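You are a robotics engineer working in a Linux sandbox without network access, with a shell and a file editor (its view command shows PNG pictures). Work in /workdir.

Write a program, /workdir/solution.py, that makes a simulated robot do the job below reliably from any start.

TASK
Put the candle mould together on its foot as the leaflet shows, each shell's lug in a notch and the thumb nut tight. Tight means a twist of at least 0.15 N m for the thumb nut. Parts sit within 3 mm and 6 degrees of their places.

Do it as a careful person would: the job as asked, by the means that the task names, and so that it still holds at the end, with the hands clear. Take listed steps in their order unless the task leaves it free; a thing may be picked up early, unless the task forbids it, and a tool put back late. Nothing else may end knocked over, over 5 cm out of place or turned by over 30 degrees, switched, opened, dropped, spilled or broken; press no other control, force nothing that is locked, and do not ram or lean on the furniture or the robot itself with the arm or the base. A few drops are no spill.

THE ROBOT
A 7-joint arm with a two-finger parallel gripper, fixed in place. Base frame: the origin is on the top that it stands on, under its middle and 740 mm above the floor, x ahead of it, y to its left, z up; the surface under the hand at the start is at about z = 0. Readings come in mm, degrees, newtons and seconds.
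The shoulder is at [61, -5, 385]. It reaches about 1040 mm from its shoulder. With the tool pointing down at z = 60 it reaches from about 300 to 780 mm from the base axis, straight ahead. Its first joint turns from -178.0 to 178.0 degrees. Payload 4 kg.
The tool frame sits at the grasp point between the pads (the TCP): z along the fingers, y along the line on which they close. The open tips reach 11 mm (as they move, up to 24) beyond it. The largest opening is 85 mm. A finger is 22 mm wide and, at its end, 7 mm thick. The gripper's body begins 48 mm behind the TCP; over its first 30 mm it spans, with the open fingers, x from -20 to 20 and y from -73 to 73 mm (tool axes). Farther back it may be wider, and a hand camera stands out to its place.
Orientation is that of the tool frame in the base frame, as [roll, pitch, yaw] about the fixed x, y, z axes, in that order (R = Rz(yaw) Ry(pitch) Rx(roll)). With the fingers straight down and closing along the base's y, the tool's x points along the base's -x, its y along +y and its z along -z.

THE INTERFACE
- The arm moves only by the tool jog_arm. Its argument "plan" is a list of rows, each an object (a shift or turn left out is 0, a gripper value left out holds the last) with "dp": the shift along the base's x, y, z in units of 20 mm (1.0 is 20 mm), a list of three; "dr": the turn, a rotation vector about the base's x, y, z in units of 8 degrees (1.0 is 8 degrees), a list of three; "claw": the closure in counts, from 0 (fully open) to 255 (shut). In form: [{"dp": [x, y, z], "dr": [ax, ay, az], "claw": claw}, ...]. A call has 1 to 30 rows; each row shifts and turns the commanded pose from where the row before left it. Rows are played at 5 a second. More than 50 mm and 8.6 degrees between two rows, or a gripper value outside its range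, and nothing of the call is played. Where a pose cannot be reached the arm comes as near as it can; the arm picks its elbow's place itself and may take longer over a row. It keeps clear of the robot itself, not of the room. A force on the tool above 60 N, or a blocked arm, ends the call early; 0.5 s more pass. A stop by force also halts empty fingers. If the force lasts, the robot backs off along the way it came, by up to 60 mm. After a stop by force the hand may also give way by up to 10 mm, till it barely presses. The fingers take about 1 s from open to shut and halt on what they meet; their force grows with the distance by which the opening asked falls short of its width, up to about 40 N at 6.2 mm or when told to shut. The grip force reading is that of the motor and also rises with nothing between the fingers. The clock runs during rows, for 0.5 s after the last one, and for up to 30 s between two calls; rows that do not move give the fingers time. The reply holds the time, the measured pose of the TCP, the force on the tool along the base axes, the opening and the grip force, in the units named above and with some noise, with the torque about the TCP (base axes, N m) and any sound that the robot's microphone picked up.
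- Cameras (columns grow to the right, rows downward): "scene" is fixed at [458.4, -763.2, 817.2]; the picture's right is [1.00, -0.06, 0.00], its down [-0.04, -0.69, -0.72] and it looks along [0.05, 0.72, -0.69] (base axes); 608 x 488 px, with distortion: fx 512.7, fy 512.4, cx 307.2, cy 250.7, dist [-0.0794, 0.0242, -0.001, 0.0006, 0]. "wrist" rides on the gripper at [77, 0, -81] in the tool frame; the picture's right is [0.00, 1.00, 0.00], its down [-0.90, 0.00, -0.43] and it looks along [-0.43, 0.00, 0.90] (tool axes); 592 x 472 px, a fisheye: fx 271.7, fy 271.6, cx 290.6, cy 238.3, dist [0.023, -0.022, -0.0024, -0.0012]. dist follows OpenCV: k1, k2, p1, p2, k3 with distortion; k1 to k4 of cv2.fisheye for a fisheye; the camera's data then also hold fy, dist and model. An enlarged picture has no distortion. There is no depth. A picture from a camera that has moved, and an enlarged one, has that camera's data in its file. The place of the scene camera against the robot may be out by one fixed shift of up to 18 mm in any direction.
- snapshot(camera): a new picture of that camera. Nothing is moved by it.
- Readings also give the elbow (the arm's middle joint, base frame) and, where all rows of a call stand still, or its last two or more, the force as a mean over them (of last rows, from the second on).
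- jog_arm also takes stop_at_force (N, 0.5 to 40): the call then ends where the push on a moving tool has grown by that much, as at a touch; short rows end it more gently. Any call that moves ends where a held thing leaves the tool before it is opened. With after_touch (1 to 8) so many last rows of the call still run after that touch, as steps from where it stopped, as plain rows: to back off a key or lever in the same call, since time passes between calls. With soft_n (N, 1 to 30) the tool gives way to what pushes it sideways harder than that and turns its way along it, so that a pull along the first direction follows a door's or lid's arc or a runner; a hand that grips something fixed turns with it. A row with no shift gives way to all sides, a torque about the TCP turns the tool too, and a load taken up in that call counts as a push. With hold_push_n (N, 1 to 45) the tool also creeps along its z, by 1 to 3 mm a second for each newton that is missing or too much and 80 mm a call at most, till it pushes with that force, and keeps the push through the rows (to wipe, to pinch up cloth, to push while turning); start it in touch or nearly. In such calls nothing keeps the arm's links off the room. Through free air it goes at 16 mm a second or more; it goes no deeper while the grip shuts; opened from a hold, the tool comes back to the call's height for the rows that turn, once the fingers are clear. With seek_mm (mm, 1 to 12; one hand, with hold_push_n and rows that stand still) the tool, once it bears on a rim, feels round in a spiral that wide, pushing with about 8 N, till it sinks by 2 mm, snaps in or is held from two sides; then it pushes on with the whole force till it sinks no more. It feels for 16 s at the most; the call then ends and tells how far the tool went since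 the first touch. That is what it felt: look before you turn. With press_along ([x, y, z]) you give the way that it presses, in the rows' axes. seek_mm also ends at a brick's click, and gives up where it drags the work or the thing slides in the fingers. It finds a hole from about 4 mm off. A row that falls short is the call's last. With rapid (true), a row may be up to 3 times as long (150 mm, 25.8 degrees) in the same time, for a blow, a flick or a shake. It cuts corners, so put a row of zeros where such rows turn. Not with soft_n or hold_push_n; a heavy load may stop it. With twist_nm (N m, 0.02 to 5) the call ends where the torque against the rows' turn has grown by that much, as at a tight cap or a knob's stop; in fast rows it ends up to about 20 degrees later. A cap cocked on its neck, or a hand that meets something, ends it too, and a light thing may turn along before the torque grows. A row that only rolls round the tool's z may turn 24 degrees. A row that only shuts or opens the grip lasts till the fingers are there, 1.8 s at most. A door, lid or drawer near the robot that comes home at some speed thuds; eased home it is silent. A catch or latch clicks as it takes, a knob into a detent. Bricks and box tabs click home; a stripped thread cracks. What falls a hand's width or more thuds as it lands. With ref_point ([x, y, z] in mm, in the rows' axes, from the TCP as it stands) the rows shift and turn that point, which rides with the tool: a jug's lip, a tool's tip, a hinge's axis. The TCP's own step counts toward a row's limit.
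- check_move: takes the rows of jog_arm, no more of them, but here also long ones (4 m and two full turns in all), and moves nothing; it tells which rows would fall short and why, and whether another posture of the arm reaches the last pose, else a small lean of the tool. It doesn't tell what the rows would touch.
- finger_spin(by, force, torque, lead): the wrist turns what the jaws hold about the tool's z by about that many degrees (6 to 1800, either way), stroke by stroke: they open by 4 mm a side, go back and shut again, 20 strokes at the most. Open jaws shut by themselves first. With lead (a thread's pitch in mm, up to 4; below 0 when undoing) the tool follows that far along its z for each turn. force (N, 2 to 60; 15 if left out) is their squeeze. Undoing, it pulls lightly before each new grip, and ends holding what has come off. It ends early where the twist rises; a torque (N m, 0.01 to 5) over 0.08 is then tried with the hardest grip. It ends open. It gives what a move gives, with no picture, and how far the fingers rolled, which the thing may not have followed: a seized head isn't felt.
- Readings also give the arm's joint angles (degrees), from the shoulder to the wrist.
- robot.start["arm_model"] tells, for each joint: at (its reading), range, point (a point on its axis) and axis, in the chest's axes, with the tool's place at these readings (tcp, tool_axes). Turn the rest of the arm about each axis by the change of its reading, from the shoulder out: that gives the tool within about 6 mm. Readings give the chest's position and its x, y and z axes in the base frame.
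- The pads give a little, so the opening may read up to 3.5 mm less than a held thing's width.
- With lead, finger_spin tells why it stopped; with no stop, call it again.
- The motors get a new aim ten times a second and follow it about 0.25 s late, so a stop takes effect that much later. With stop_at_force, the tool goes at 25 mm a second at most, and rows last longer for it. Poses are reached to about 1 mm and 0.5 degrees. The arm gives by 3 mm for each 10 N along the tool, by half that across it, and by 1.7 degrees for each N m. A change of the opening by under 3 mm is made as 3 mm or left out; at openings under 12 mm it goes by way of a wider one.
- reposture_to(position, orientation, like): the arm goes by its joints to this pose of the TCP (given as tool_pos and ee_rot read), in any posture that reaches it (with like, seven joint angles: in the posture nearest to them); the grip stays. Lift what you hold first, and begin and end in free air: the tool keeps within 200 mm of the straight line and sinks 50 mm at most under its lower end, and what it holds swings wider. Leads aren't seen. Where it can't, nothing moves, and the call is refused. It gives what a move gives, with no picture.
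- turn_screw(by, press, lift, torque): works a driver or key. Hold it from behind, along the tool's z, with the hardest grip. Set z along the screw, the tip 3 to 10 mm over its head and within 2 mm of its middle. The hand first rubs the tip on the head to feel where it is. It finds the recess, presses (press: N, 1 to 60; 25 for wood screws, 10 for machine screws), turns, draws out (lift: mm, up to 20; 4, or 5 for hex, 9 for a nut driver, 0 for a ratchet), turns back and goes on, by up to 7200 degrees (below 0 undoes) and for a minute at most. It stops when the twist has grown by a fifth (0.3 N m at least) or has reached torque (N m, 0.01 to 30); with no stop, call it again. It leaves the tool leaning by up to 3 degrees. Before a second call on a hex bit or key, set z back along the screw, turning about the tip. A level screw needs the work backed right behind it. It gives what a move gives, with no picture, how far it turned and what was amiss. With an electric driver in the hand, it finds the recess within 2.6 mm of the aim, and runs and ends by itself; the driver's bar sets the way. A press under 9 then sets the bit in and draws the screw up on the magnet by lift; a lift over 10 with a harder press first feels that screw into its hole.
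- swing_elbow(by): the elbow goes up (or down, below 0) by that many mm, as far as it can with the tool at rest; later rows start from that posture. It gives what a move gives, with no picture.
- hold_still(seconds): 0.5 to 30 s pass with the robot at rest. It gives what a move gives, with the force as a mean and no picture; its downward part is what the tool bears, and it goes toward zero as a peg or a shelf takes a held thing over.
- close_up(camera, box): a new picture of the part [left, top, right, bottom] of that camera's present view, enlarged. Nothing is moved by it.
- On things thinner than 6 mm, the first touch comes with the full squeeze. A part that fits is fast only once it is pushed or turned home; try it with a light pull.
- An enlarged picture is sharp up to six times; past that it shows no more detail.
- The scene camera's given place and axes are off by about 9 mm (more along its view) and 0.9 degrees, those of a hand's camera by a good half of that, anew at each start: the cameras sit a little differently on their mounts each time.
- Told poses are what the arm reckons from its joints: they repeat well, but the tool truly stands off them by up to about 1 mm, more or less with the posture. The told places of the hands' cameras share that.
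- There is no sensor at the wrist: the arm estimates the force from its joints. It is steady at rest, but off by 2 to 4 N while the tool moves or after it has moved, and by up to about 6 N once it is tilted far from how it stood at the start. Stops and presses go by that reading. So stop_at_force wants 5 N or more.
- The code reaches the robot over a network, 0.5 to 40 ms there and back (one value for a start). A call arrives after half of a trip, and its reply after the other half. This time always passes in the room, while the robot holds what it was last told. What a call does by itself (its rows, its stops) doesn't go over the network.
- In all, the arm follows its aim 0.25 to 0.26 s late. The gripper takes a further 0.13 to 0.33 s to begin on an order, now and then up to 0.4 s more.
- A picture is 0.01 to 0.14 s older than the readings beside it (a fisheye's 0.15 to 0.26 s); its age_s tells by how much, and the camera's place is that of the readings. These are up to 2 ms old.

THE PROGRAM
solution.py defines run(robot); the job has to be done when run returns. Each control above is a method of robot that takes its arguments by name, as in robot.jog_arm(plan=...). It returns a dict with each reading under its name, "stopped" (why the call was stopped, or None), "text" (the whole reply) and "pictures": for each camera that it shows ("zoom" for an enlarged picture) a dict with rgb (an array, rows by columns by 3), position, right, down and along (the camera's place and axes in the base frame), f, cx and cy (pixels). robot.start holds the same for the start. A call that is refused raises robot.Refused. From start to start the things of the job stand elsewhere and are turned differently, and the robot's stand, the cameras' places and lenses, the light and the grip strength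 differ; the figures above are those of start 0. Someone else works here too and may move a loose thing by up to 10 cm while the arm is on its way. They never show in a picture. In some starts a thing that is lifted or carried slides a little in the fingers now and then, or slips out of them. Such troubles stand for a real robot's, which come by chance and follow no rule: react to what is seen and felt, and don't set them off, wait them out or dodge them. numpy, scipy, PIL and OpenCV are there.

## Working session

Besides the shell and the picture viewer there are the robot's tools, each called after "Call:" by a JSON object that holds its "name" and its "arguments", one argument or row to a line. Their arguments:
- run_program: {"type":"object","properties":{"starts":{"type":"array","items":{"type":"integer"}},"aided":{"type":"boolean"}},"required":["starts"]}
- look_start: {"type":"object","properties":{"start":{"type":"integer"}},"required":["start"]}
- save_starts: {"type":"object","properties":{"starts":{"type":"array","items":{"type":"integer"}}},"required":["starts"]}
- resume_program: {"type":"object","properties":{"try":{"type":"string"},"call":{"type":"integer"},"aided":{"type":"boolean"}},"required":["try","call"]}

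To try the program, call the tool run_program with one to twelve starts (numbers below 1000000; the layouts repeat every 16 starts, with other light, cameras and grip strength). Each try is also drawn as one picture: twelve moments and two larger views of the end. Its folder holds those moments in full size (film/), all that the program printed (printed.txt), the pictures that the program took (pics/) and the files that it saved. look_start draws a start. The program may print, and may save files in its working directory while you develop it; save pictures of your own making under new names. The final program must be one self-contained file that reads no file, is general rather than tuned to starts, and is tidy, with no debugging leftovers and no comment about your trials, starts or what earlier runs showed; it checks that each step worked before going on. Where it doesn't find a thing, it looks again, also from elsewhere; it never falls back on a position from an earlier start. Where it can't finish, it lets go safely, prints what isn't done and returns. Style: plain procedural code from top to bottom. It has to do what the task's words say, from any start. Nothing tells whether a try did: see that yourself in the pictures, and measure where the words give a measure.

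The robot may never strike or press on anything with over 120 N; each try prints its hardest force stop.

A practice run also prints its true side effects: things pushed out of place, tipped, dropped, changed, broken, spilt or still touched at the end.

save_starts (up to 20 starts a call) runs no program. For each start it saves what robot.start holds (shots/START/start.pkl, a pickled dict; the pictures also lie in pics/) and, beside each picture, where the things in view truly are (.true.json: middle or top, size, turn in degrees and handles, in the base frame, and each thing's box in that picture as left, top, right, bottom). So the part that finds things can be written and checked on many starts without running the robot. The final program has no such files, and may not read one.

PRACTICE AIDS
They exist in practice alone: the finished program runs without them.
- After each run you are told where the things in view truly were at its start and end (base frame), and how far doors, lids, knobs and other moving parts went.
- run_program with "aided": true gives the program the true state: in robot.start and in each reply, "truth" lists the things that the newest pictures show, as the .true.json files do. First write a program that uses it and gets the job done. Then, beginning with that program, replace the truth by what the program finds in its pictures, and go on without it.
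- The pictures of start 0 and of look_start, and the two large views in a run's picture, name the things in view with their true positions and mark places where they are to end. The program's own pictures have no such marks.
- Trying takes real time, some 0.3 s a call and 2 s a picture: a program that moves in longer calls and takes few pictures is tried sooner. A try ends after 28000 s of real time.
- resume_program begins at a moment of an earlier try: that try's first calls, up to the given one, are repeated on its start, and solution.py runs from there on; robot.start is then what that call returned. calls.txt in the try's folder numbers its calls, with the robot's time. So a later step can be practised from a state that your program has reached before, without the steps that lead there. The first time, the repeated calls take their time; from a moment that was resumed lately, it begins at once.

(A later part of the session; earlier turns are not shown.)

Call:
{"name": "run_program", "arguments": {
  "starts": [9]
}}

```text
start 9: the program ran to its end; ended at 0 s after 11 calls; force stops 0; side effects: none; picture: runs/002_start9/film.png
truly, at the start (base frame, mm): mould foot middle [366.0, -87.0, 81.0], turned -117.0 degrees; seal plug middle [635.0, 65.0, 14.0], turned -177.0 degrees; mould shell middle [506.0, 185.0, 60.0], turned -112.0 degrees; mould shell middle [320.0, 114.0, 55.0], turned 57.0 degrees; wide blue band middle [259.0, -223.0, 7.0], turned 33.0 degrees; narrow yellow band middle [134.0, -351.0, 12.0], turned 126.0 degrees; pouring collar middle [46.0, -272.0, 16.0], turned -135.0 degrees; wick bar middle [36.0, -393.0, 5.0], turned -88.0 degrees; thumb nut middle [635.0, 201.0, 8.0], turned -61.0 degrees; candle mould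 leaflet middle [508.0, -237.0, 133.0], turned -141.0 degrees; mould parts tray middle [117.0, -272.0, 5.0], turned -135.0 degrees
truly, at the end (base frame, mm): mould foot middle [366.0, -87.0, 81.0], turned -117.0 degrees; seal plug middle [635.0, 65.0, 14.0], turned -177.0 degrees; mould shell middle [506.0, 185.0, 60.0], turned -112.0 degrees; mould shell middle [320.0, 114.0, 55.0], turned 57.0 degrees; wide blue band middle [259.0, -223.0, 7.0], turned 33.0 degrees; narrow yellow band middle [134.0, -351.0, 12.0], turned 126.0 degrees; pouring collar middle [46.0, -272.0, 16.0], turned -135.0 degrees; wick bar middle [36.0, -393.0, 5.0], turned -88.0 degrees; thumb nut middle [635.0, 201.0, 8.0], turned -61.0 degrees; candle mould leaflet middle [508.0, -237.0, 133.0], turned -141.0 degrees; mould parts tray middle [117.0, -272.0, 5.0], turned -135.0 degrees
5, -0.8529]), 'f': 1959.1, 'cx': 836.6, 'cy': 747.3, 'age_s': 0.063, 'rgb': (486, 608, 3)}
4.78 times; it has an f, cx and cy of its own {'position': array([478.8, 438.2, 905.6]), 'right': array([-0.9224,  0.3863,  0.    ]), 'down': array([ 0.3295,  0.7867, -0.522 ]), 'along': array([-0.2017, -0.4815, -0.8529]), 'f': 2186.5, 'cx': 1040.8, 'cy': 246.0, 'age_s': 0.103, 'rgb': (486, 608, 3)}
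4.81 times; it has an f, cx and cy of its own {'position': array([478.8, 438.2, 905.6]), 'right': array([-0.9224,  0.3863,  0.    ]), 'down': array([ 0.3295,  0.7867, -0.522 ]), 'along': array([-0.2017, -0.4815, -0.8529]), 'f': 2197.8, 'cx': 775.7, 'cy': 489.7, 'age_s': 0.086, 'rgb': (486, 608, 3)}
6.05 times; it has an f, cx and cy of its own {'position': array([478.8, 438.2, 905.6]), 'right': array([-0.9224,  0.3863,  0.    ]), 'down': array([ 0.3295,  0.7867, -0.522 ]), 'along': array([-0.2017, -0.4815, -0.8529]), 'f': 2767.4, 'cx': 590.7, 'cy': 247.3, 'age_s': 0.116, 'rgb': (486, 608, 3)}
8.05 times; it has an f, cx and cy of its own {'position': array([478.8, 438.2, 905.6]), 'right': array([-0.9224,  0.3863,  0.    ]), 'down': array([ 0.3295,  0.7867, -0.522 ]), 'along': array([-0.2017, -0.4815, -0.8529]), 'f': 3681.8, 'cx': 241.0, 'cy': -236.3, 'age_s': 0.089, 'rgb': (486, 608, 3)}
7.82 times; it has an f, cx and cy of its own {'position': array([478.8, 438.2, 905.6]), 'right': array([-0.9224,  0.3863,  0.    ]), 'down': array([ 0.3295,  0.7867, -0.522 ]), 'along': array([-0.2017, -0.4815, -0.8529]), 'f': 3574.0, 'cx': 876.1, 'cy': -860.3, 'age_s': 0.073, 'rgb': (486, 608, 3)}
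9.36 times; it has an f, cx and cy of its own {'position': array([478.8, 438.2, 905.6]), 'right': array([-0.9224,  0.3863,  0.    ]), 'down': array([ 0.3295,  0.7867, -0.522 ]), 'along': array([-0.2017, -0.4815, -0.8529]), 'f': 4278.1, 'cx': 1703.0, 'cy': -796.7, 'age_s': 0.113, 'rgb': (486, 608, 3)}
11.39 times; it has an f, cx and cy of its own {'position': array([478.8, 438.2, 905.6]), 'right': array([-0.9224,  0.3863,  0.    ]), 'down': array([ 0.3295,  0.7867, -0.522 ]), 'along': array([-0.2017, -0.4815, -0.8529]), 'f': 5208.5, 'cx': 1841.7, 'cy': -1784.6, 'age_s': 0.096, 'rgb': (486, 608, 3)}
4.37 times; it has an f, cx and cy of its own {'position': array([478.8, 438.2, 905.6]), 'right': array([-0.9224,  0.3863,  0.    ]), 'down': array([ 0.3295,  0.7867, -0.522 ]), 'along': array([-0.2017, -0.4815, -0.8529]), 'f': 1998.9, 'cx': 203.3, 'cy': 620.6, 'age_s': 0.079, 'rgb': (486, 608, 3)}
```

```bash
cd /workdir; ls runs/002_start9 runs/002_start9/pics; cat runs/002_start9/calls.txt | head -20; cat > mont.py <<'E'
import sys
from PIL import Image
def mont(files,out,cols=2,scale=1.0):
    ims=[Image.open(f).convert('RGB') for f in files]
    ims=[i.resize((int(i.width*scale),int(i.height*scale)),Image.LANCZOS) for i in ims] if scale!=1 else ims
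    w=max(i.width for i in ims);h=max(i.height for i in ims)
    rows=(len(ims)+cols-1)//cols
    M=Image.new('RGB',(w*cols,h*rows))
    for k,i in enumerate(ims): M.paste(i,((k%cols)*w,(k//cols)*h))
    M.save(out)
if __name__=='__main__':
    mont(sys.argv[4:],sys.argv[1],int(sys.argv[2]),float(sys.argv[3]))
E
f=($(ls runs/002_start9/pics/*zoom*.png)); python3 mont.py pics/m1.png 2 1 ${f[@]:1:4}; python3 mont.py pics/m2.png 3 1 ${f[@]:5:6}
```

```text
runs/002_start9:
calls.txt
film
film.png
pics
printed.txt
solution.py

runs/002_start9/pics:
000_scene.json
000_scene.png
000_wrist.json
000_wrist.png
001_zoom.json
001_zoom.png
002_zoom.json
002_zoom.png
003_zoom.json
003_zoom.png
004_zoom.json
004_zoom.png
005_zoom.json
005_zoom.png
006_zoom.json
006_zoom.png
007_zoom.json
007_zoom.png
008_zoom.json
008_zoom.png
009_zoom.json
009_zoom.png
010_zoom.json
010_zoom.png
011_zoom.json
011_zoom.png
1 0.1 s close_up
2 0.1 s close_up
3 0.1 s close_up
4 0.2 s close_up
5 0.2 s close_up
6 0.3 s close_up
7 0.3 s close_up
8 0.3 s close_up
9 0.4 s close_up
10 0.4 s close_up
11 0.5 s close_up
```

View /workdir/pics/m1.png

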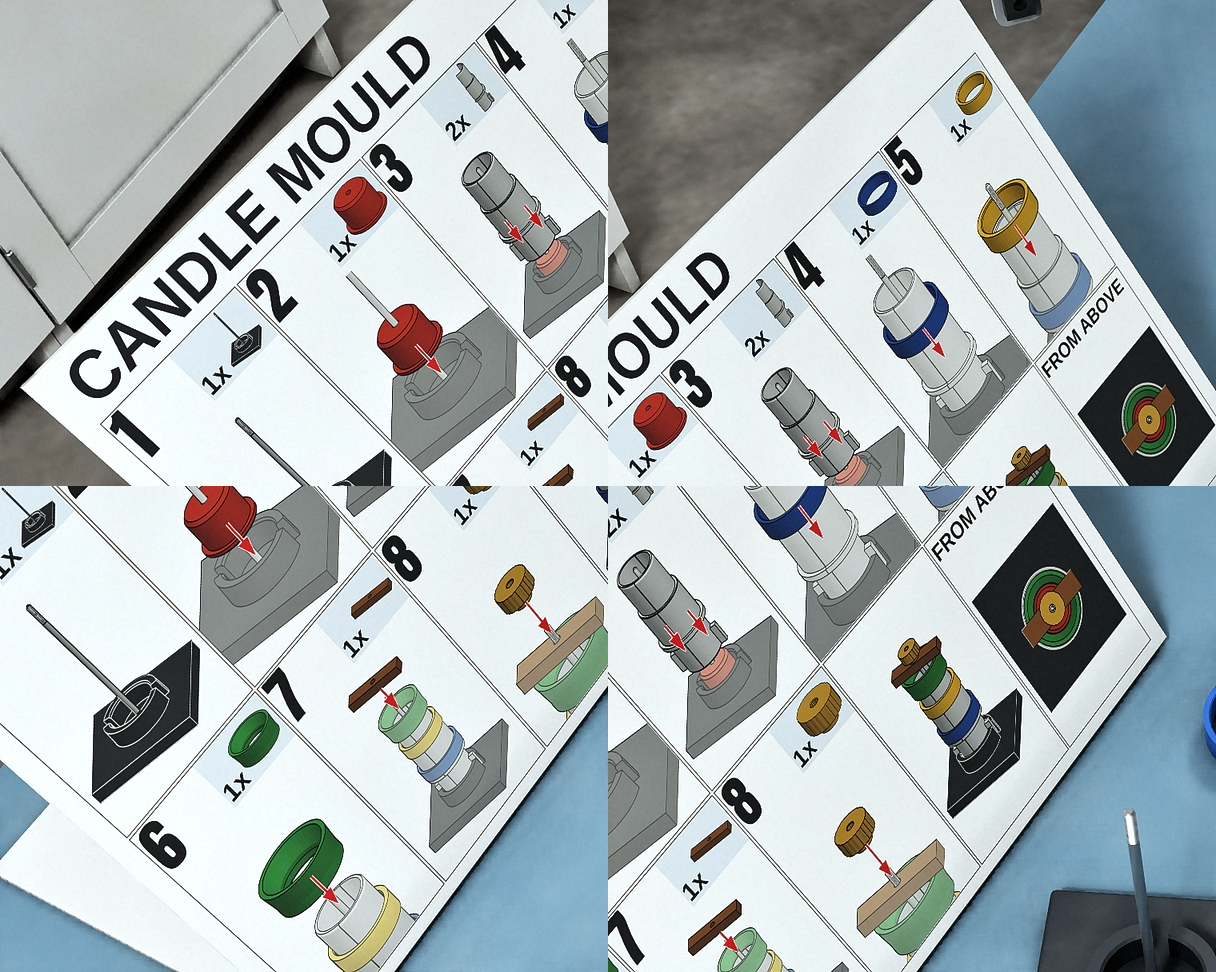

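View /workdir/pics/m2.png

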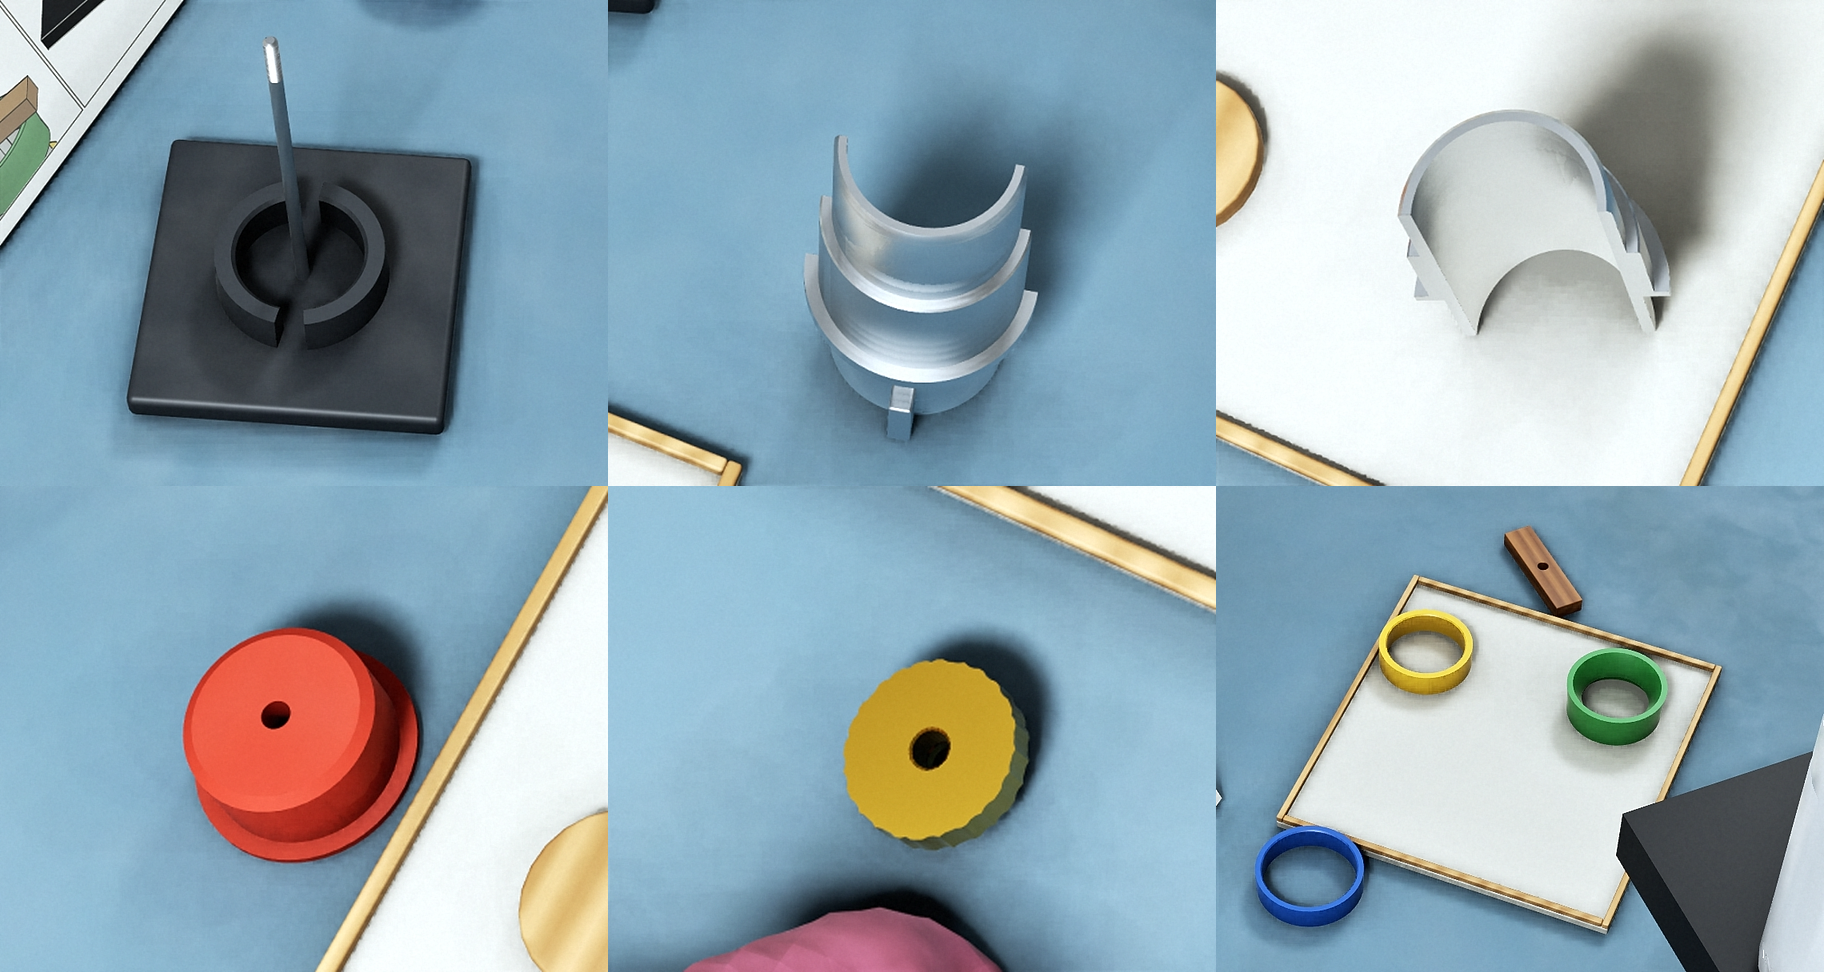

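```bash
cd /workdir; cat > solution.py <<'E'
import json
def run(robot):
    print(json.dumps(robot.start.get('truth')))
    for b in ([190,150,235,190],[220,140,265,180],[160,170,200,215],[125,155,180,200],[150,140,200,180],[160,210,200,250],[130,230,175,270],[110,245,150,290]):
        r=robot.close_up(camera='scene',box=b)
    r=robot.jog_arm(plan=[{'dp':[0,0,0]}])
    print(r['text']); print(r.keys()); print(r['pictures'].keys())
    r=robot.check_move(plan=[{'dp':[0,0,-5]},{'dp':[-15,10,-5]}])
    print(r)
    print([a for a in dir(robot) if not a.startswith('_')])
E
```

```text
(no output)
```

Call:
{"name": "run_program", "arguments": {
  "starts": [9],
  "aided": true
}}

```text
start 9: the program ran to its end; ended at 1 s after 10 calls; force stops 0; side effects: none; picture: runs/003_start9/film.png
truly, at the start (base frame, mm): mould foot middle [366.0, -87.0, 81.0], turned -117.0 degrees; seal plug middle [635.0, 65.0, 14.0], turned -177.0 degrees; mould shell middle [506.0, 185.0, 60.0], turned -112.0 degrees; mould shell middle [320.0, 114.0, 55.0], turned 57.0 degrees; wide blue band middle [259.0, -223.0, 7.0], turned 33.0 degrees; narrow yellow band middle [134.0, -351.0, 12.0], turned 126.0 degrees; pouring collar middle [46.0, -272.0, 16.0], turned -135.0 degrees; wick bar middle [36.0, -393.0, 5.0], turned -88.0 degrees; thumb nut middle [635.0, 201.0, 8.0], turned -61.0 degrees; candle mould leaflet middle [508.0, -237.0, 133.0], turned -141.0 degrees; mould parts tray middle [117.0, -272.0, 5.0], turned -135.0 degrees
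truly, at the end (base frame, mm): mould foot middle [366.0, -87.0, 81.0], turned -117.0 degrees; seal plug middle [635.0, 65.0, 14.0], turned -177.0 degrees; mould shell middle [506.0, 185.0, 60.0], turned -112.0 degrees; mould shell middle [320.0, 114.0, 55.0], turned 57.0 degrees; wide blue band middle [259.0, -223.0, 7.0], turned 33.0 degrees; narrow yellow band middle [134.0, -351.0, 12.0], turned 126.0 degrees; pouring collar middle [46.0, -272.0, 16.0], turned -135.0 degrees; wick bar middle [36.0, -393.0, 5.0], turned -88.0 degrees; thumb nut middle [635.0, 201.0, 8.0], turned -61.0 degrees; candle mould leaflet middle [508.0, -237.0, 133.0], turned -141.0 degrees; mould parts tray middle [117.0, -272.0, 5.0], turned -135.0 degrees
ol's z of: [100.0, -350.0]
chest position: [-0.2, -0.1, 384.7]
chest axes: [[1.0, 0.0, 0.0], [0.0, 1.0, 0.0], [0.0, 0.0, 1.0]]
dict_keys(['stopped', 'text', 'time', 'tool_pos', 'ee_rot', 'wrist_force', 'mean force', 'wrist_torque', 'gripper_width', 'grasp_force', 'joint angles', 'elbow', "joints allow a turn about the tool's z of", 'chest position', 'chest axes', 'truth', 'pictures'])
dict_keys([])
{'stopped': None, 'text': 'would fall short: row 2 (row 2: joint 4 at its end (1 is at the shoulder); short by 52.0 mm and 0.0 degrees; no clear posture reaches the last pose from here; it does with the tool turned by [11.0, 11.0, 0.0] degrees about the base axes)', 'would fall short': 'row 2 (row 2: joint 4 at its end (1 is at the shoulder); short by 52.0 mm and 0.0 degrees; no clear posture reaches the last pose from here; it does with the tool turned by [11.0, 11.0, 0.0] degrees about the base axes)', 'truth': [{'name': 'mould foot', 'centre': [366.0, -87.0, 81.0], 'size': [115.0, 115.0, 162.0], 'yaw': -117.0, 'tilt': 0, 'foot_top_z': [0.0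, 162.0]}, {'name': 'seal plug', 'centre': [635.0, 65.0, 14.0], 'size': [46.0, 46.0, 27.0], 'yaw': -177.0, 'tilt': 0, 'foot_top_z': [0.0, 27.0]}, {'name': 'mould shell', 'centre': [506.0, 185.0, 60.0], 'size': [30.0, 59.0, 110.0], 'yaw': -112.0, 'tilt': 0, 'foot_top_z': [5.0, 115.0]}, {'name': 'mould shell', 'centre': [320.0, 114.0, 55.0], 'size': [30.0, 59.0, 110.0], 'yaw': 57.0, 'tilt': 0, 'foot_top_z': [0.0, 110.0]}, {'name': 'wide blue band', 'centre': [259.0, -223.0, 7.0], 'size': [60.0, 60.0, 14.0], 'yaw': 33.0, 'tilt': 0, 'foot_top_z': [0.0, 14.0]}, {'name': 'narrow yellow band', 'centre': [134.0, -351.0, 12.0], 'size': [56.0, 56.0, 14.0], 'yaw': 126.0, 'tilt': 0, 'foot_top_z': [5.0, 19.0]}, {'name': 'pouring collar', 'centre': [46.0, -272.0, 16.0], 'size': [59.0, 59.0, 21.0], 'yaw': -135.0, 'tilt': 0, 'foot_top_z': [5.0, 26.0]}, {'name': 'wick bar', 'centre': [36.0, -393.0, 5.0], 'size': [72.0, 18.0, 9.0], 'yaw': -88.0, 'tilt': 0, 'foot_top_z': [0.0, 9.0]}, {'name': 'thumb nut', 'centre': [635.0, 201.0, 8.0], 'size': [27.0, 27.0, 15.0], 'yaw': -61.0, 'tilt': 0, 'foot_top_z': [0.0, 15.0]}, {'name': 'candle mould leaflet', 'centre': [508.0, -237.0, 133.0], 'size': [420.0, 193.0, 265.0], 'yaw': -141.0, 'tilt': 0, 'foot_top_z': [0.0, 265.0]}, {'name': 'mould parts tray', 'centre': [117.0, -272.0, 5.0], 'size': [210.0, 200.0, 9.0], 'yaw': -135.0, 'tilt': 0, 'foot_top_z': [0.0, 9.0]}], 'pictures': {}}
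['Refused', 'start']
```

Call:
{"name": "look_start", "arguments": {
  "start": 11
}}

```text
time: 0.0
tool_pos: [452.3, -252.4, 310.5]
ee_rot: [-180.0, 0.1, 180.0]
wrist_force: [0.0, 0.0, 0.0]
wrist_torque: [0.0, 0.0, 0.0]
gripper_width: 85.1
grasp_force: 0.0
joint angles: [-17.3, 26.9, 23.4, 91.4, -11.6, 63.9, -136.5]
elbow: [242.1, -63.0, 759.0]
chest position: [-0.0, -0.1, 384.8]
chest axes: [[1.0, 0.0, 0.0], [0.0, 1.0, 0.0], [0.0, 0.0, 1.0]]
pictures: runs/004_start11/pics/000_scene.png, runs/004_start11/pics/000_wrist.png
```

```bash
cd /workdir; grep -v '^\[{' runs/003_start9/printed.txt | cut -c1-300 | head -30; cat > rect.py <<'E'
import cv2,json,glob,numpy as np
# rectify the leaflet from zoom pictures
def load(p):
    j=json.load(open(p.replace('.png','.json'))); j={k:np.array(v) if isinstance(v,list) else v for k,v in j.items()}; j['rgb']=cv2.imread(p); return j
yaw=np.radians(-141); c=np.array([508,-237,0.]); ex=np.array([np.cos(yaw),np.sin(yaw),0]); ey=np.array([-np.sin(yaw),np.cos(yaw),0])
p0=c-ey*96; up=ey*np.sin(np.radians(28))+np.array([0,0,np.cos(np.radians(28))])
s=4.2
U,V=np.meshgrid(np.arange(-225,225,1/s),np.arange(310,-20,-1/s))
P=p0+U[...,None]*ex+V[...,None]*up
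out=np.zeros(U.shape+(3,),np.uint8)
fs=sorted(glob.glob('runs/002_start9/pics/*zoom.png'))[:5]+sorted(glob.glob('runs/003_start9/pics/*zoom.png'))
for f in fs:
    j=load(f); d=P-j['position']; z=d@j['along']; u=(d@j['right'])/z*j['f']+j['cx']; v=(d@j['down'])/z*j['f']+j['cy']
    m=(u>1)&(v>1)&(u<j['rgb'].shape[1]-2)&(v<j['rgb'].shape[0]-2)
    w=cv2.remap(j['rgb'],u.astype('f4'),v.astype('f4'),cv2.INTER_CUBIC); out[m]=w[m]
cv2.imwrite('pics/leaf.png',out)
E
python3 rect.py
```

```text
time: 1.1
tool_pos: [357.5, -409.5, 286.6]
ee_rot: [-180.0, 0.0, -179.9]
wrist_force: [0.0, -0.1, -0.1]
mean force: [0.01, 0.02, -0.03]
wrist_torque: [-0.02, 0.02, -0.03]
gripper_width: 85.1
grasp_force: 0.1
joint angles: [-51.9, 32.5, 3.5, 84.7, -2.1, 62.8, -124.0]
elbow: [195.0, -180.9, 740.2]
joints allow a turn about the tool's z of: [100.0, -350.0]
chest position: [-0.2, -0.1, 384.7]
chest axes: [[1.0, 0.0, 0.0], [0.0, 1.0, 0.0], [0.0, 0.0, 1.0]]
dict_keys(['stopped', 'text', 'time', 'tool_pos', 'ee_rot', 'wrist_force', 'mean force', 'wrist_torque', 'gripper_width', 'grasp_force', 'joint angles', 'elbow', "joints allow a turn about the tool's z of", 'chest position', 'chest axes', 'truth', 'pictures'])
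dict_keys([])
{'stopped': None, 'text': 'would fall short: row 2 (row 2: joint 4 at its end (1 is at the shoulder); short by 52.0 mm and 0.0 degrees; no clear posture reaches the last pose from here; it does with the tool turned by [11.0, 11.0, 0.0] degrees about the base axes)', 'would fall short': 'row 2 (row 2
['Refused', 'start']
```

View /workdir/pics/leaf.png

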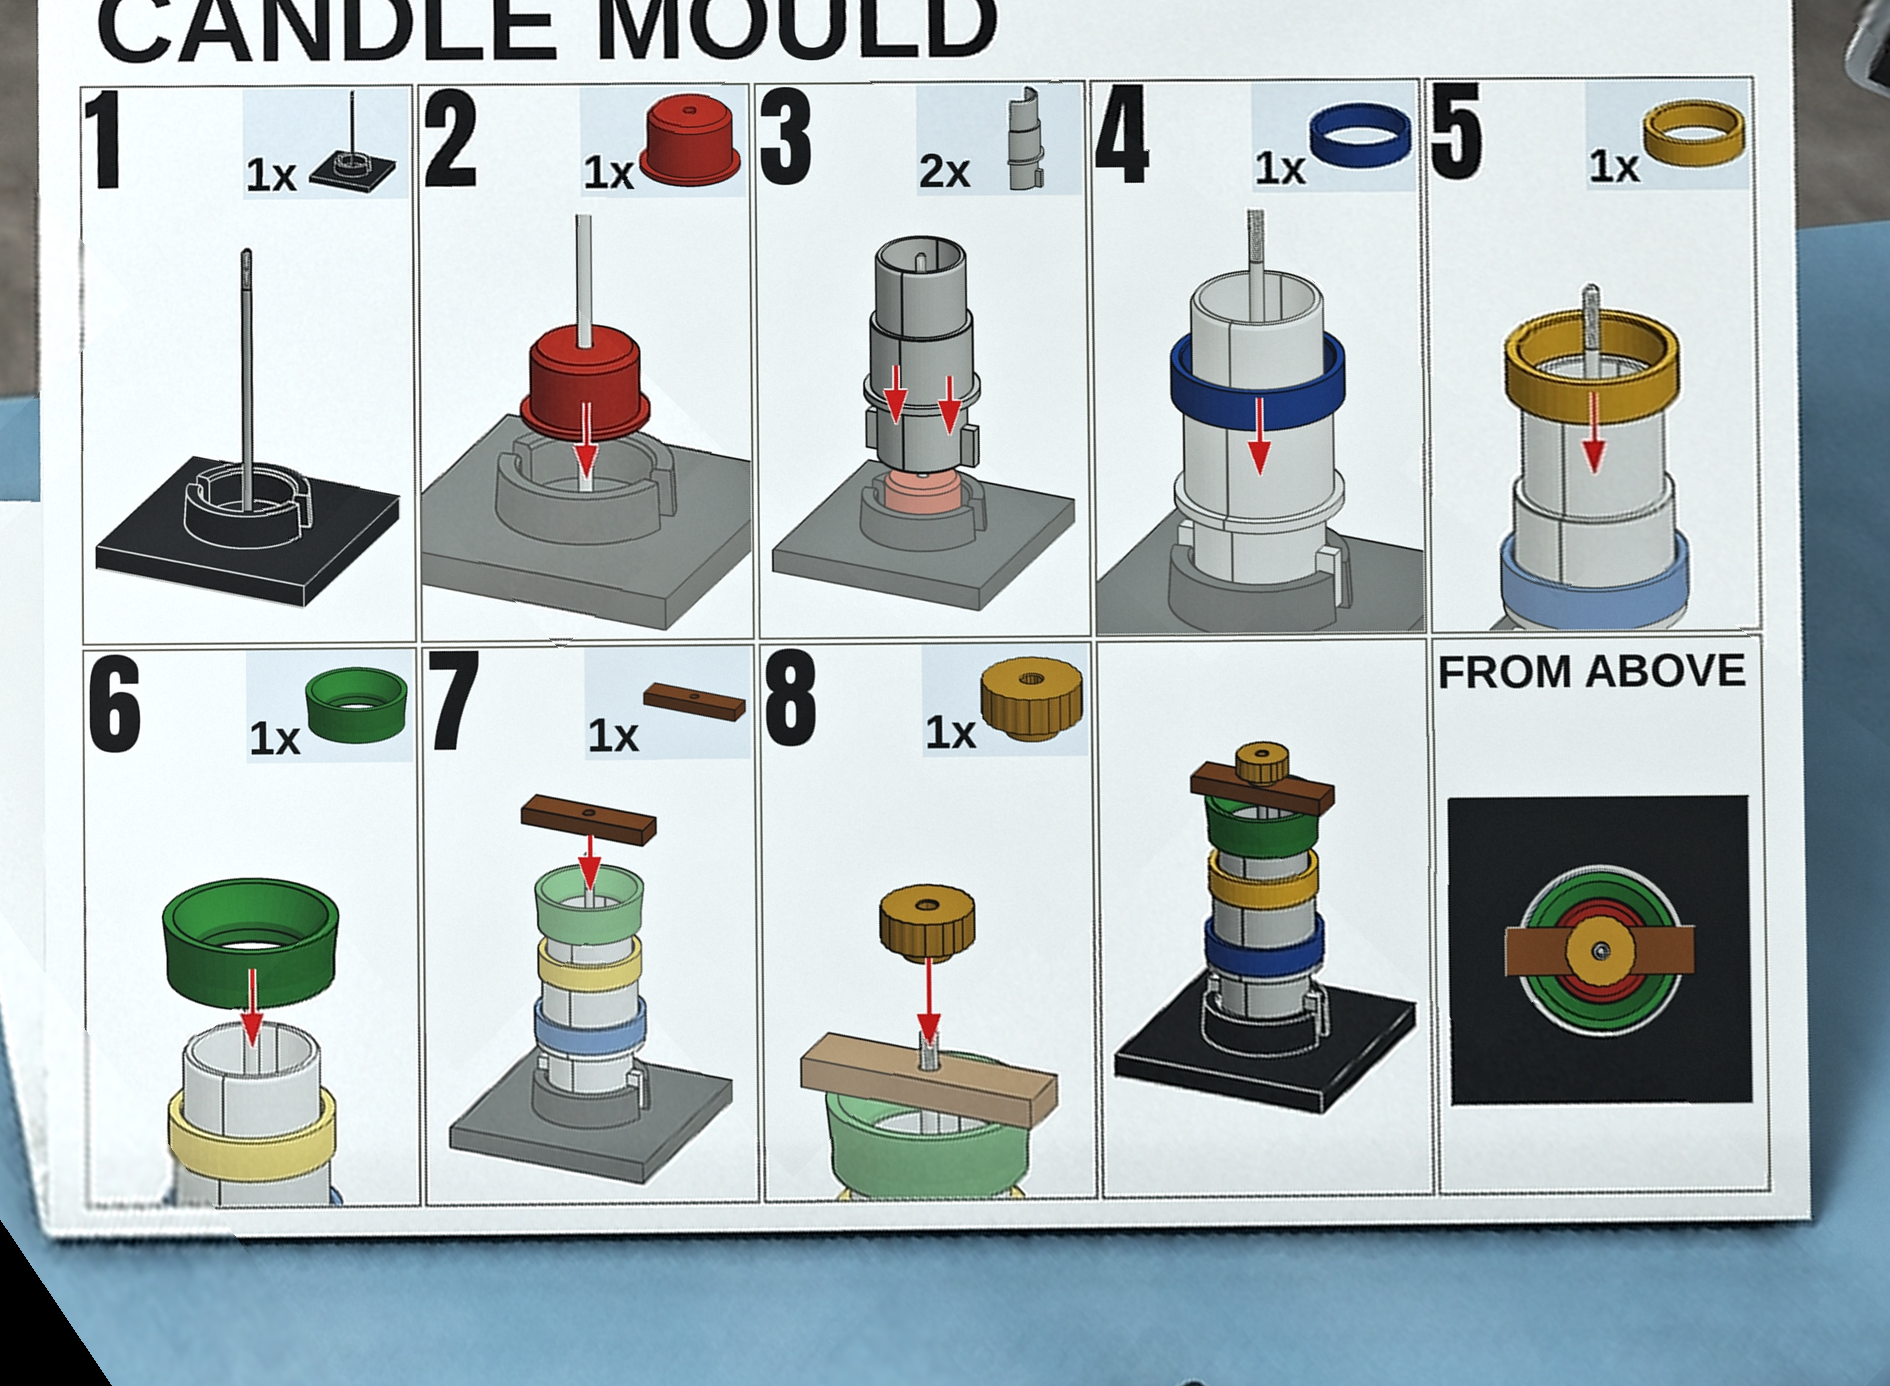

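View /workdir/runs/004_start11/pics/000_scene.png

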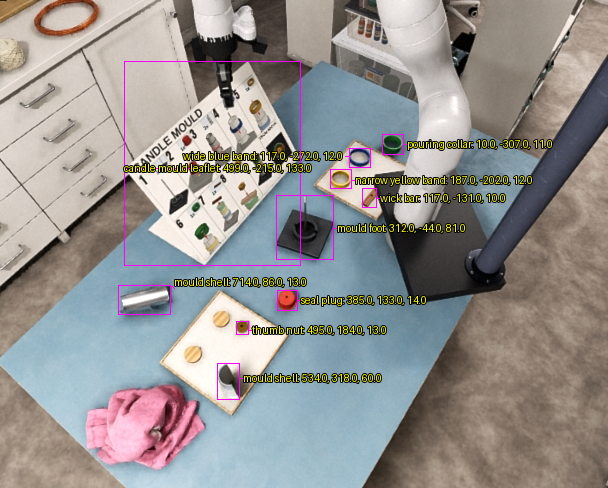

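```bash
mkdir -p /workdir/dev; cd /workdir
cat > dev/base.py <<'E'
import numpy as np, cv2, json, pickle
from scipy.spatial.transform import Rotation as Rot
def pose(r):
    return np.array(r['tool_pos'],float), Rot.from_euler('xyz',r['ee_rot'],degrees=True).as_matrix()
def Rz(d): return Rot.from_euler('z',d,degrees=True).as_matrix()
def Ry(d): return Rot.from_euler('y',d,degrees=True).as_matrix()
def Rx(d): return Rot.from_euler('x',d,degrees=True).as_matrix()
DOWN=np.diag([-1.,1,-1])
def toolR(yaw,tilt=0,roll=0):
    # yaw 0: camera on the -x side; tilt>0: fingers point away from camera side
    return Rz(yaw)@DOWN@Ry(-tilt)@Rx(roll)
class A: pass
S=A()
def init(robot):
    S.robot=robot; S.r=robot.start; S.log=[]
def jog(rows,**k):
    S.r=S.robot.jog_arm(plan=rows,**k)
    if S.r['stopped']: print('STOP',S.r['stopped'])
    return S.r
def go(p,R=None,step=35,claw=None,**k):
    p0,R0=pose(S.r); R=R0 if R is None else R
    d=np.array(p,float)-p0; w=Rot.from_matrix(R@R0.T).as_rotvec(degrees=True)
    n=int(max(1,np.ceil(np.linalg.norm(d)/step),np.ceil(np.linalg.norm(w)/8)))
    row={'dp':list(d/n/20),'dr':list(w/n/8)}
    if claw is not None: row['claw']=claw
    while n>0:
        m=min(n,30); n-=m
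        r=jog([row]*m,**k)
        if r['stopped']: break
    return r
def repost(p,R,like=None):
    k={} if like is None else {'like':list(like)}
    S.r=S.robot.reposture_to(position=[float(x) for x in p],orientation=[float(x) for x in Rot.from_matrix(R).as_euler('xyz',degrees=True)],**k)
    return S.r
def grip(c):
    return jog([{'claw':c}])
def show(t=''):
    r=S.r; print(t,'t',r['time'],r['tool_pos'],r['ee_rot'],'F',r['wrist_force'],'T',r['wrist_torque'],'w',r['gripper_width'],r['grasp_force'],r['joint angles'])
def project(c,P):
    d=np.asarray(P,float)-c['position']; x=d@c['right']; y=d@c['down']; z=d@c['along']
    m=c.get('model')
    if m=='fisheye':
        r=np.hypot(x,y)+1e-9; t=np.arctan2(r,z); k=c['dist']; t2=t*t
        s=t*(1+t2*(k[0]+t2*(k[1]+t2*(k[2]+t2*k[3]))))/r; u,v=x*s,y*s
    else:
        u,v=x/z,y/z
        if m=='radial':
            k=c['dist']; r2=u*u+v*v; s=1+r2*(k[0]+r2*(k[1]+r2*k[4]))
            u,v=u*s+2*k[2]*u*v+k[3]*(r2+2*u*u),v*s+k[2]*(r2+2*v*v)+2*k[3]*u*v
    return np.stack([u*c['f']+c['cx'],v*c.get('fy',c['f'])+c['cy']],-1)
def wristcam():
    p,R=pose(S.r); c0=S.robot.start['pictures']['wrist']; p0,R0=pose(S.robot.start)
    c=dict(c0); M=R@R0.T
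    c['position']=p+M@(c0['position']-p0)
    for k in('right','down','along'): c[k]=M@c0[k]
    return c
def zoom(P,rad,cam='wrist',tag=''):
    c=wristcam() if cam=='wrist' else S.robot.start['pictures']['scene']
    u=project(c,P); h=c['f']*rad/np.linalg.norm(np.array(P)-c['position'])
    H,W=c['rgb'].shape[:2]
    b=[max(0,int(u[0]-h)),max(0,int(u[1]-h)),min(W,int(u[0]+h)),min(H,int(u[1]+h))]
    r=S.robot.close_up(camera=cam,box=b)
    z=r['pictures']['zoom']; S.log.append(dict(tag=tag,pic=z,pos=S.r['tool_pos'],rot=S.r['ee_rot'],q=S.r['joint angles'],w=S.r['gripper_width'],box=b,cam=cam))
    return z
def snap(cam='wrist',tag=''):
    r=S.robot.snapshot(camera=cam); z=r['pictures'][cam]
    S.log.append(dict(tag=tag,pic=z,pos=S.r['tool_pos'],rot=S.r['ee_rot'],q=S.r['joint angles'],w=S.r['gripper_width'],cam=cam)); return z
def save(): pickle.dump(S.log,open('log.pkl','wb'))
def view(P,yaw,tilt,dist):
    R=toolR(yaw,tilt); a=R@np.array([-.43,0,.9]); a/=np.linalg.norm(a)
    return np.array(P,float)-a*dist-R@np.array([77,0,-81.]),R
def truth(name,r=None,k=0):
    return [t for t in (r or S.robot.start)['truth'] if t['name']==name][k]
E
cat > dev/e1.py <<'E'
def run(robot):
    init(robot)
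    go([357,-409,340]); go([330,-200,340]); show()
    F=np.array([366,-87,0.])
    for yaw,tilt in ((0,0),(-45,0),(-100,0),(-45,25),(0,-20),(45,0)):
        p,R=view(F+[0,0,90],yaw,tilt,260); p[2]=max(p[2],215)
        go(p,R); show('foot'); jog([{}]*2); show()
        snap(tag='foot'); zoom(F+[0,0,20],50,tag='socket'); zoom(F+[0,0,152],20,tag='tip')
    go([366,-50,300],toolR(0))
    A_=np.array([320,114,0.])
    for yaw,tilt in ((0,0),(57,0),(57,30),(-33,20),(-90,0)):
        p,R=view(A_+[0,0,70],yaw,tilt,230); go(p,R); jog([{}]*2); show('shell')
        zoom(A_+[0,0,100],38,tag='shelltop'); zoom(A_+[0,0,25],42,tag='shellbot')
    go([500,50,250],toolR(0))
    for P,nm,rad in (([635,65,14],'plug',30),([635,201,8],'nut',22)):
        for yaw,tilt in ((-20,-20),(-20,0),(-40,35)):
            p,R=view(P,yaw,tilt,180); go(p,R); jog([{}]*2); show(nm); zoom(P,rad,tag=nm)
        go([600,130,250],toolR(0))
    save()
E
cat dev/base.py dev/e1.py > solution.py
```

```text
(no output)
```

Call:
{"name": "run_program", "arguments": {
  "starts": [9],
  "aided": true
}}

```text
start 9: the program ran to its end; ended at 65 s after 74 calls; force stops 0; side effects: none; picture: runs/005_start9/film.png
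truly, at the start (base frame, mm): mould foot middle [366.0, -87.0, 81.0], turned -117.0 degrees; seal plug middle [635.0, 65.0, 14.0], turned -177.0 degrees; mould shell middle [506.0, 185.0, 60.0], turned -112.0 degrees; mould shell middle [320.0, 114.0, 55.0], turned 57.0 degrees; wide blue band middle [259.0, -223.0, 7.0], turned 33.0 degrees; narrow yellow band middle [134.0, -351.0, 12.0], turned 126.0 degrees; pouring collar middle [46.0, -272.0, 16.0], turned -135.0 degrees; wick bar middle [36.0, -393.0, 5.0], turned -88.0 degrees; thumb nut middle [635.0, 201.0, 8.0], turned -61.0 degrees; candle mould leaflet middle [508.0, -237.0, 133.0], turned -141.0 degrees; mould parts tray middle [117.0, -272.0, 5.0], turned -135.0 degrees
truly, at the end (base frame, mm): mould foot middle [366.0, -87.0, 81.0], turned -117.0 degrees; seal plug middle [635.0, 65.0, 14.0], turned -177.0 degrees; mould shell middle [506.0, 185.0, 60.0], turned -112.0 degrees; mould shell middle [320.0, 114.0, 55.0], turned 57.0 degrees; wide blue band middle [259.0, -223.0, 7.0], turned 33.0 degrees; narrow yellow band middle [134.0, -351.0, 12.0], turned 126.0 degrees; pouring collar middle [46.0, -272.0, 16.0], turned -135.0 degrees; wick bar middle [36.0, -393.0, 5.0], turned -88.0 degrees; thumb nut middle [635.0, 201.0, 8.0], turned -61.0 degrees; shell tray middle [513.0, 124.0, 7.0], turned -135.0 degrees; pink daisy t-shirt middle [713.0, 295.0, 32.0], its own corners (two of the hem, then the upper outer ends) [[661.0, 236.0, 1.0], [705.0, 293.0, 1.0], [818.0, 260.0, 1.0], [620.0, 311.0, 1.0]], the middle of its top edge [788.0, 339.0, 5.0], 21% lying open; candle mould leaflet middle [508.0, -237.0, 133.0], turned -141.0 degrees
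 144.9, -55.8, 111.2, -137.9]
 t 15.2 [320.4, -30.1, 223.9] [177.6, 17.1, 118.1] F [-0.7, 0.1, -0.4] T [0.1, 0.21, -0.13] w 85.1 0.0 [47.5, 93.2, 146.5, 144.8, -55.7, 111.3, -137.9]
foot t 17.6 [385.1, -87.1, 246.9] [179.8, -20.1, -179.9] F [-0.6, -0.1, 0.6] T [0.03, 0.14, 0.0] w 85.1 0.0 [34.1, 69.1, 98.7, 104.5, -48.3, 98.7, -105.5]
 t 18.6 [385.3, -87.0, 246.9] [179.9, -19.9, 180.0] F [-0.6, -0.3, 0.5] T [0.11, 0.19, -0.09] w 85.1 0.1 [34.2, 69.2, 98.8, 104.6, -48.5, 98.6, -105.5]
foot t 20.6 [341.1, -110.6, 243.6] [179.9, 0.3, -135.2] F [-0.7, -0.4, -0.6] T [0.12, 0.08, -0.15] w 85.1 0.1 [37.4, 48.0, 98.0, 127.9, -51.3, 71.0, -48.4]
 t 21.6 [341.2, -111.1, 243.2] [179.9, 0.1, -135.3] F [-0.6, -0.1, -0.5] T [0.03, 0.03, -0.11] w 85.1 0.0 [37.4, 48.2, 98.0, 127.9, -51.4, 71.0, -48.6]
shell t 26.2 [297.8, 113.8, 195.9] [179.7, 0.0, -179.9] F [-0.3, -1.2, -0.5] T [0.33, -0.01, 0.12] w 85.1 0.1 [77.2, 75.9, 115.2, 138.2, -62.0, 95.6, -114.4]
shell t 29.6 [308.2, 95.4, 196.5] [-179.9, 0.4, -123.1] F [0.4, -0.4, -1.4] T [0.24, 0.32, 0.1] w 85.1 0.1 [75.9, 66.2, 107.2, 138.1, -62.1, 83.3, -58.9]
shell t 31.6 [300.4, 83.8, 190.2] [180.0, 7.1, -123.0] F [0.8, -0.4, -0.6] T [0.12, 0.27, 0.07] w 85.1 0.2 [69.7, 61.6, 106.7, 145.1, -65.6, 80.7, -46.0]
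shell t 38.5 [298.0, 89.8, 189.5] [-179.2, 8.2, -131.1] F [-0.6, -0.9, -0.5] T [0.31, -0.04, 0.02] w 85.1 0.0 [6.5, 15.4, -11.1, 145.1, -3.2, 12.4, -145.1]
shell t 43.9 [315.5, 126.8, 195.9] [178.3, 0.9, 114.1] F [0.0, -0.9, -0.8] T [0.16, 0.09, 0.01] w 85.1 0.1 [70.8, 92.5, 129.3, 135.8, -63.3, 117.4, -175.5]
plug t 50.8 [649.9, 56.4, 101.2] [179.8, -18.7, 161.5] F [-0.4, -0.2, -0.2] T [0.21, 0.1, -0.16] w 85.1 0.1 [22.0, 87.6, 88.8, 45.2, -86.1, 109.5, -175.2]
plug t 53.0 [634.2, 64.3, 95.1] [-179.8, 0.1, 159.9] F [0.3, -0.2, 0.1] T [0.15, 0.17, -0.1] w 85.1 0.0 [40.2, 86.2, 90.1, 79.0, -86.2, 90.7, -161.2]
plug t 55.8 [606.1, 89.4, 83.8] [-179.0, 27.4, 144.9] F [-0.5, 0.3, -1.7] T [0.03, -0.03, -0.04] w 85.1 0.0 [64.1, 86.2, 83.1, 104.1, -89.2, 55.0, -175.3]
nut t 60.1 [638.0, 168.6, 146.8] [179.1, -12.5, 167.5] F [-1.0, -1.7, 0.9] T [0.33, 0.02, 0.03] w 85.1 0.2 [36.9, 83.8, 92.4, 53.7, -86.2, 108.1, -175.5]
nut t 62.0 [635.4, 181.7, 127.3] [179.8, -8.5, 165.9] F [-0.7, -0.4, -0.3] T [0.21, 0.24, 0.05] w 85.1 0.1 [41.4, 88.1, 98.8, 60.0, -92.3, 107.1, -175.4]
nut t 63.7 [632.0, 187.1, 122.8] [-179.9, -4.7, 164.1] F [-1.5, -1.2, -0.1] T [0.16, -0.22, -0.14] w 85.1 0.0 [45.4, 87.7, 97.5, 66.0, -90.4, 102.5, -175.2]
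```

```bash
cd /workdir; ls runs/
```

```text
002_start9
003_start9
004_start11
005_start9
```

```bash
cd /workdir; head -8 runs/005_start9/printed.txt | cut -c1-200; cat > dev/lv.py <<'E'
import pickle,sys,cv2,numpy as np
def sheet(ims,out,cols,scale=1):
    ims=[cv2.resize(i,None,fx=scale,fy=scale,interpolation=cv2.INTER_AREA if scale<1 else cv2.INTER_CUBIC) if scale!=1 else i for i in ims]
    w=max(i.shape[1] for i in ims);h=max(i.shape[0] for i in ims);rows=(len(ims)+cols-1)//cols
    M=np.zeros((h*rows,w*cols,3),np.uint8)
    for k,i in enumerate(ims): M[(k//cols)*h:(k//cols)*h+i.shape[0],(k%cols)*w:(k%cols)*w+i.shape[1]]=i
    cv2.imwrite(out,M[...,::-1])
if __name__=='__main__':
    L=pickle.load(open(sys.argv[1],'rb')); tags=sys.argv[2].split(','); ims=[]
    for i,e in enumerate(L):
        if e['tag'] in tags or tags==['all'] or str(i) in tags:
            im=e['pic']['rgb'].copy(); cv2.putText(im,f"{i} {e['tag']}",(5,22),0,0.8,(255,0,255),2); ims.append(im)
    sheet(ims,'/workdir/pics/v.png',int(sys.argv[3]),float(sys.argv[4]) if len(sys.argv)>4 else 1)
E
python3 dev/lv.py runs/005_start9/log.pkl foot,socket,tip 6 0.55; python3 -c "
import pickle
L=pickle.load(open('runs/005_start9/log.pkl','rb'))
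for e in L[:3]: print(e.get('box'),e['pos'],e['rot'],{k:(v if k!='rgb' else v.shape) for k,v in e['pic'].items()})"
```

```text
 t 3.0 [330.5, -199.0, 339.2] [-179.8, 0.0, -179.9] F [-0.5, -0.2, -1.0] T [0.23, 0.24, 0.03] w 85.1 0.1 [-34.6, 8.2, 2.2, 110.9, -0.2, 60.9, -143.0]
foot t 4.6 [330.2, -86.7, 243.0] [180.0, -0.1, -179.9] F [-0.7, -0.5, 0.0] T [0.21, 0.07, 0.01] w 85.1 0.1 [-23.8, 12.1, -6.7, 128.9, 2.3, 39.1, -164.5]
 t 5.5 [331.4, -87.7, 243.7] [179.8, 0.0, -179.9] F [-0.6, -0.6, -0.4] T [0.22, 0.07, 0.0] w 85.1 0.1 [-24.2, 12.1, -6.8, 128.7, 1.9, 39.3, -163.8]
foot t 7.8 [340.7, -61.3, 243.6] [-179.9, -0.1, 135.1] F [-1.4, -0.6, -1.4] T [0.12, -0.02, -0.11] w 85.1 0.0 [43.3, 22.9, 72.6, 130.1, -30.4, 47.1, -175.2]
 t 8.8 [340.3, -62.0, 244.0] [-179.9, -0.1, 135.1] F [-1.2, -0.2, -1.5] T [0.16, 0.06, -0.23] w 85.1 0.2 [43.2, 22.8, 72.6, 130.1, -30.3, 47.0, -175.2]
foot t 11.1 [368.5, -53.9, 242.3] [179.6, 0.0, 84.1] F [0.1, -0.1, -0.8] T [0.12, 0.28, 0.01] w 85.1 0.0 [34.3, 85.5, 128.9, 126.3, -61.3, 117.3, -175.3]
 t 12.0 [368.1, -54.0, 242.5] [179.6, -0.2, 84.1] F [0.1, -0.1, -0.8] T [0.12, 0.27, 0.01] w 85.1 0.0 [34.2, 85.4, 128.8, 126.3, -61.2, 117.3, -175.2]
foot t 14.2 [320.3, -30.2, 223.7] [177.7, 17.2, 118.2] F [-0.8, 0.2, -0.5] T [0.09, 0.2, -0.13] w 85.1 0.1 [47.6, 93.3, 146.6, 144.9, -55.8, 111.2, -137.9]
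None [331.4, -87.7, 243.7] [179.8, 0.0, -179.9] {'position': array([253.7, -88.7, 325.7]), 'right': array([5.e-04, 1.e+00, 1.e-03]), 'down': array([ 9.021e-01, -8.000e-04,  4.315e-01]), 'along': array([ 4.315e-01,  8.000e-04, -9.021e-01]), 'f': 271.7, 'cx': 290.6, 'cy': 238.3, 'fy': 271.6, 'dist': array([ 0.023 , -0.022 , -0.0024, -0.0012]), 'model': 'fisheye', 'age_s': 0.168, 'rgb': (472, 592, 3)}
[250, 171, 333, 254] [331.4, -87.7, 243.7] [179.8, 0.0, -179.9] {'position': array([253.7, -88.7, 325.7]), 'right': array([5.e-04, 1.e+00, 1.e-03]), 'down': array([ 9.021e-01, -8.000e-04,  4.315e-01]), 'along': array([ 4.315e-01,  8.000e-04, -9.021e-01]), 'f': 1885.7, 'cx': 289.4, 'cy': 480.7, 'age_s': 0.198, 'rgb': (592, 592, 3)}
[266, 246, 319, 299] [331.4, -87.7, 243.7] [179.8, 0.0, -179.9] {'position': array([253.7, -88.7, 325.7]), 'right': array([4.e-04, 1.e+00, 1.e-03]), 'down': array([ 9.021e-01, -8.000e-04,  4.315e-01]), 'along': array([ 4.315e-01,  8.000e-04, -9.021e-01]), 'f': 2208.4, 'cx': 279.8, 'cy': 12.6, 'age_s': 0.181, 'rgb': (592, 592, 3)}
```

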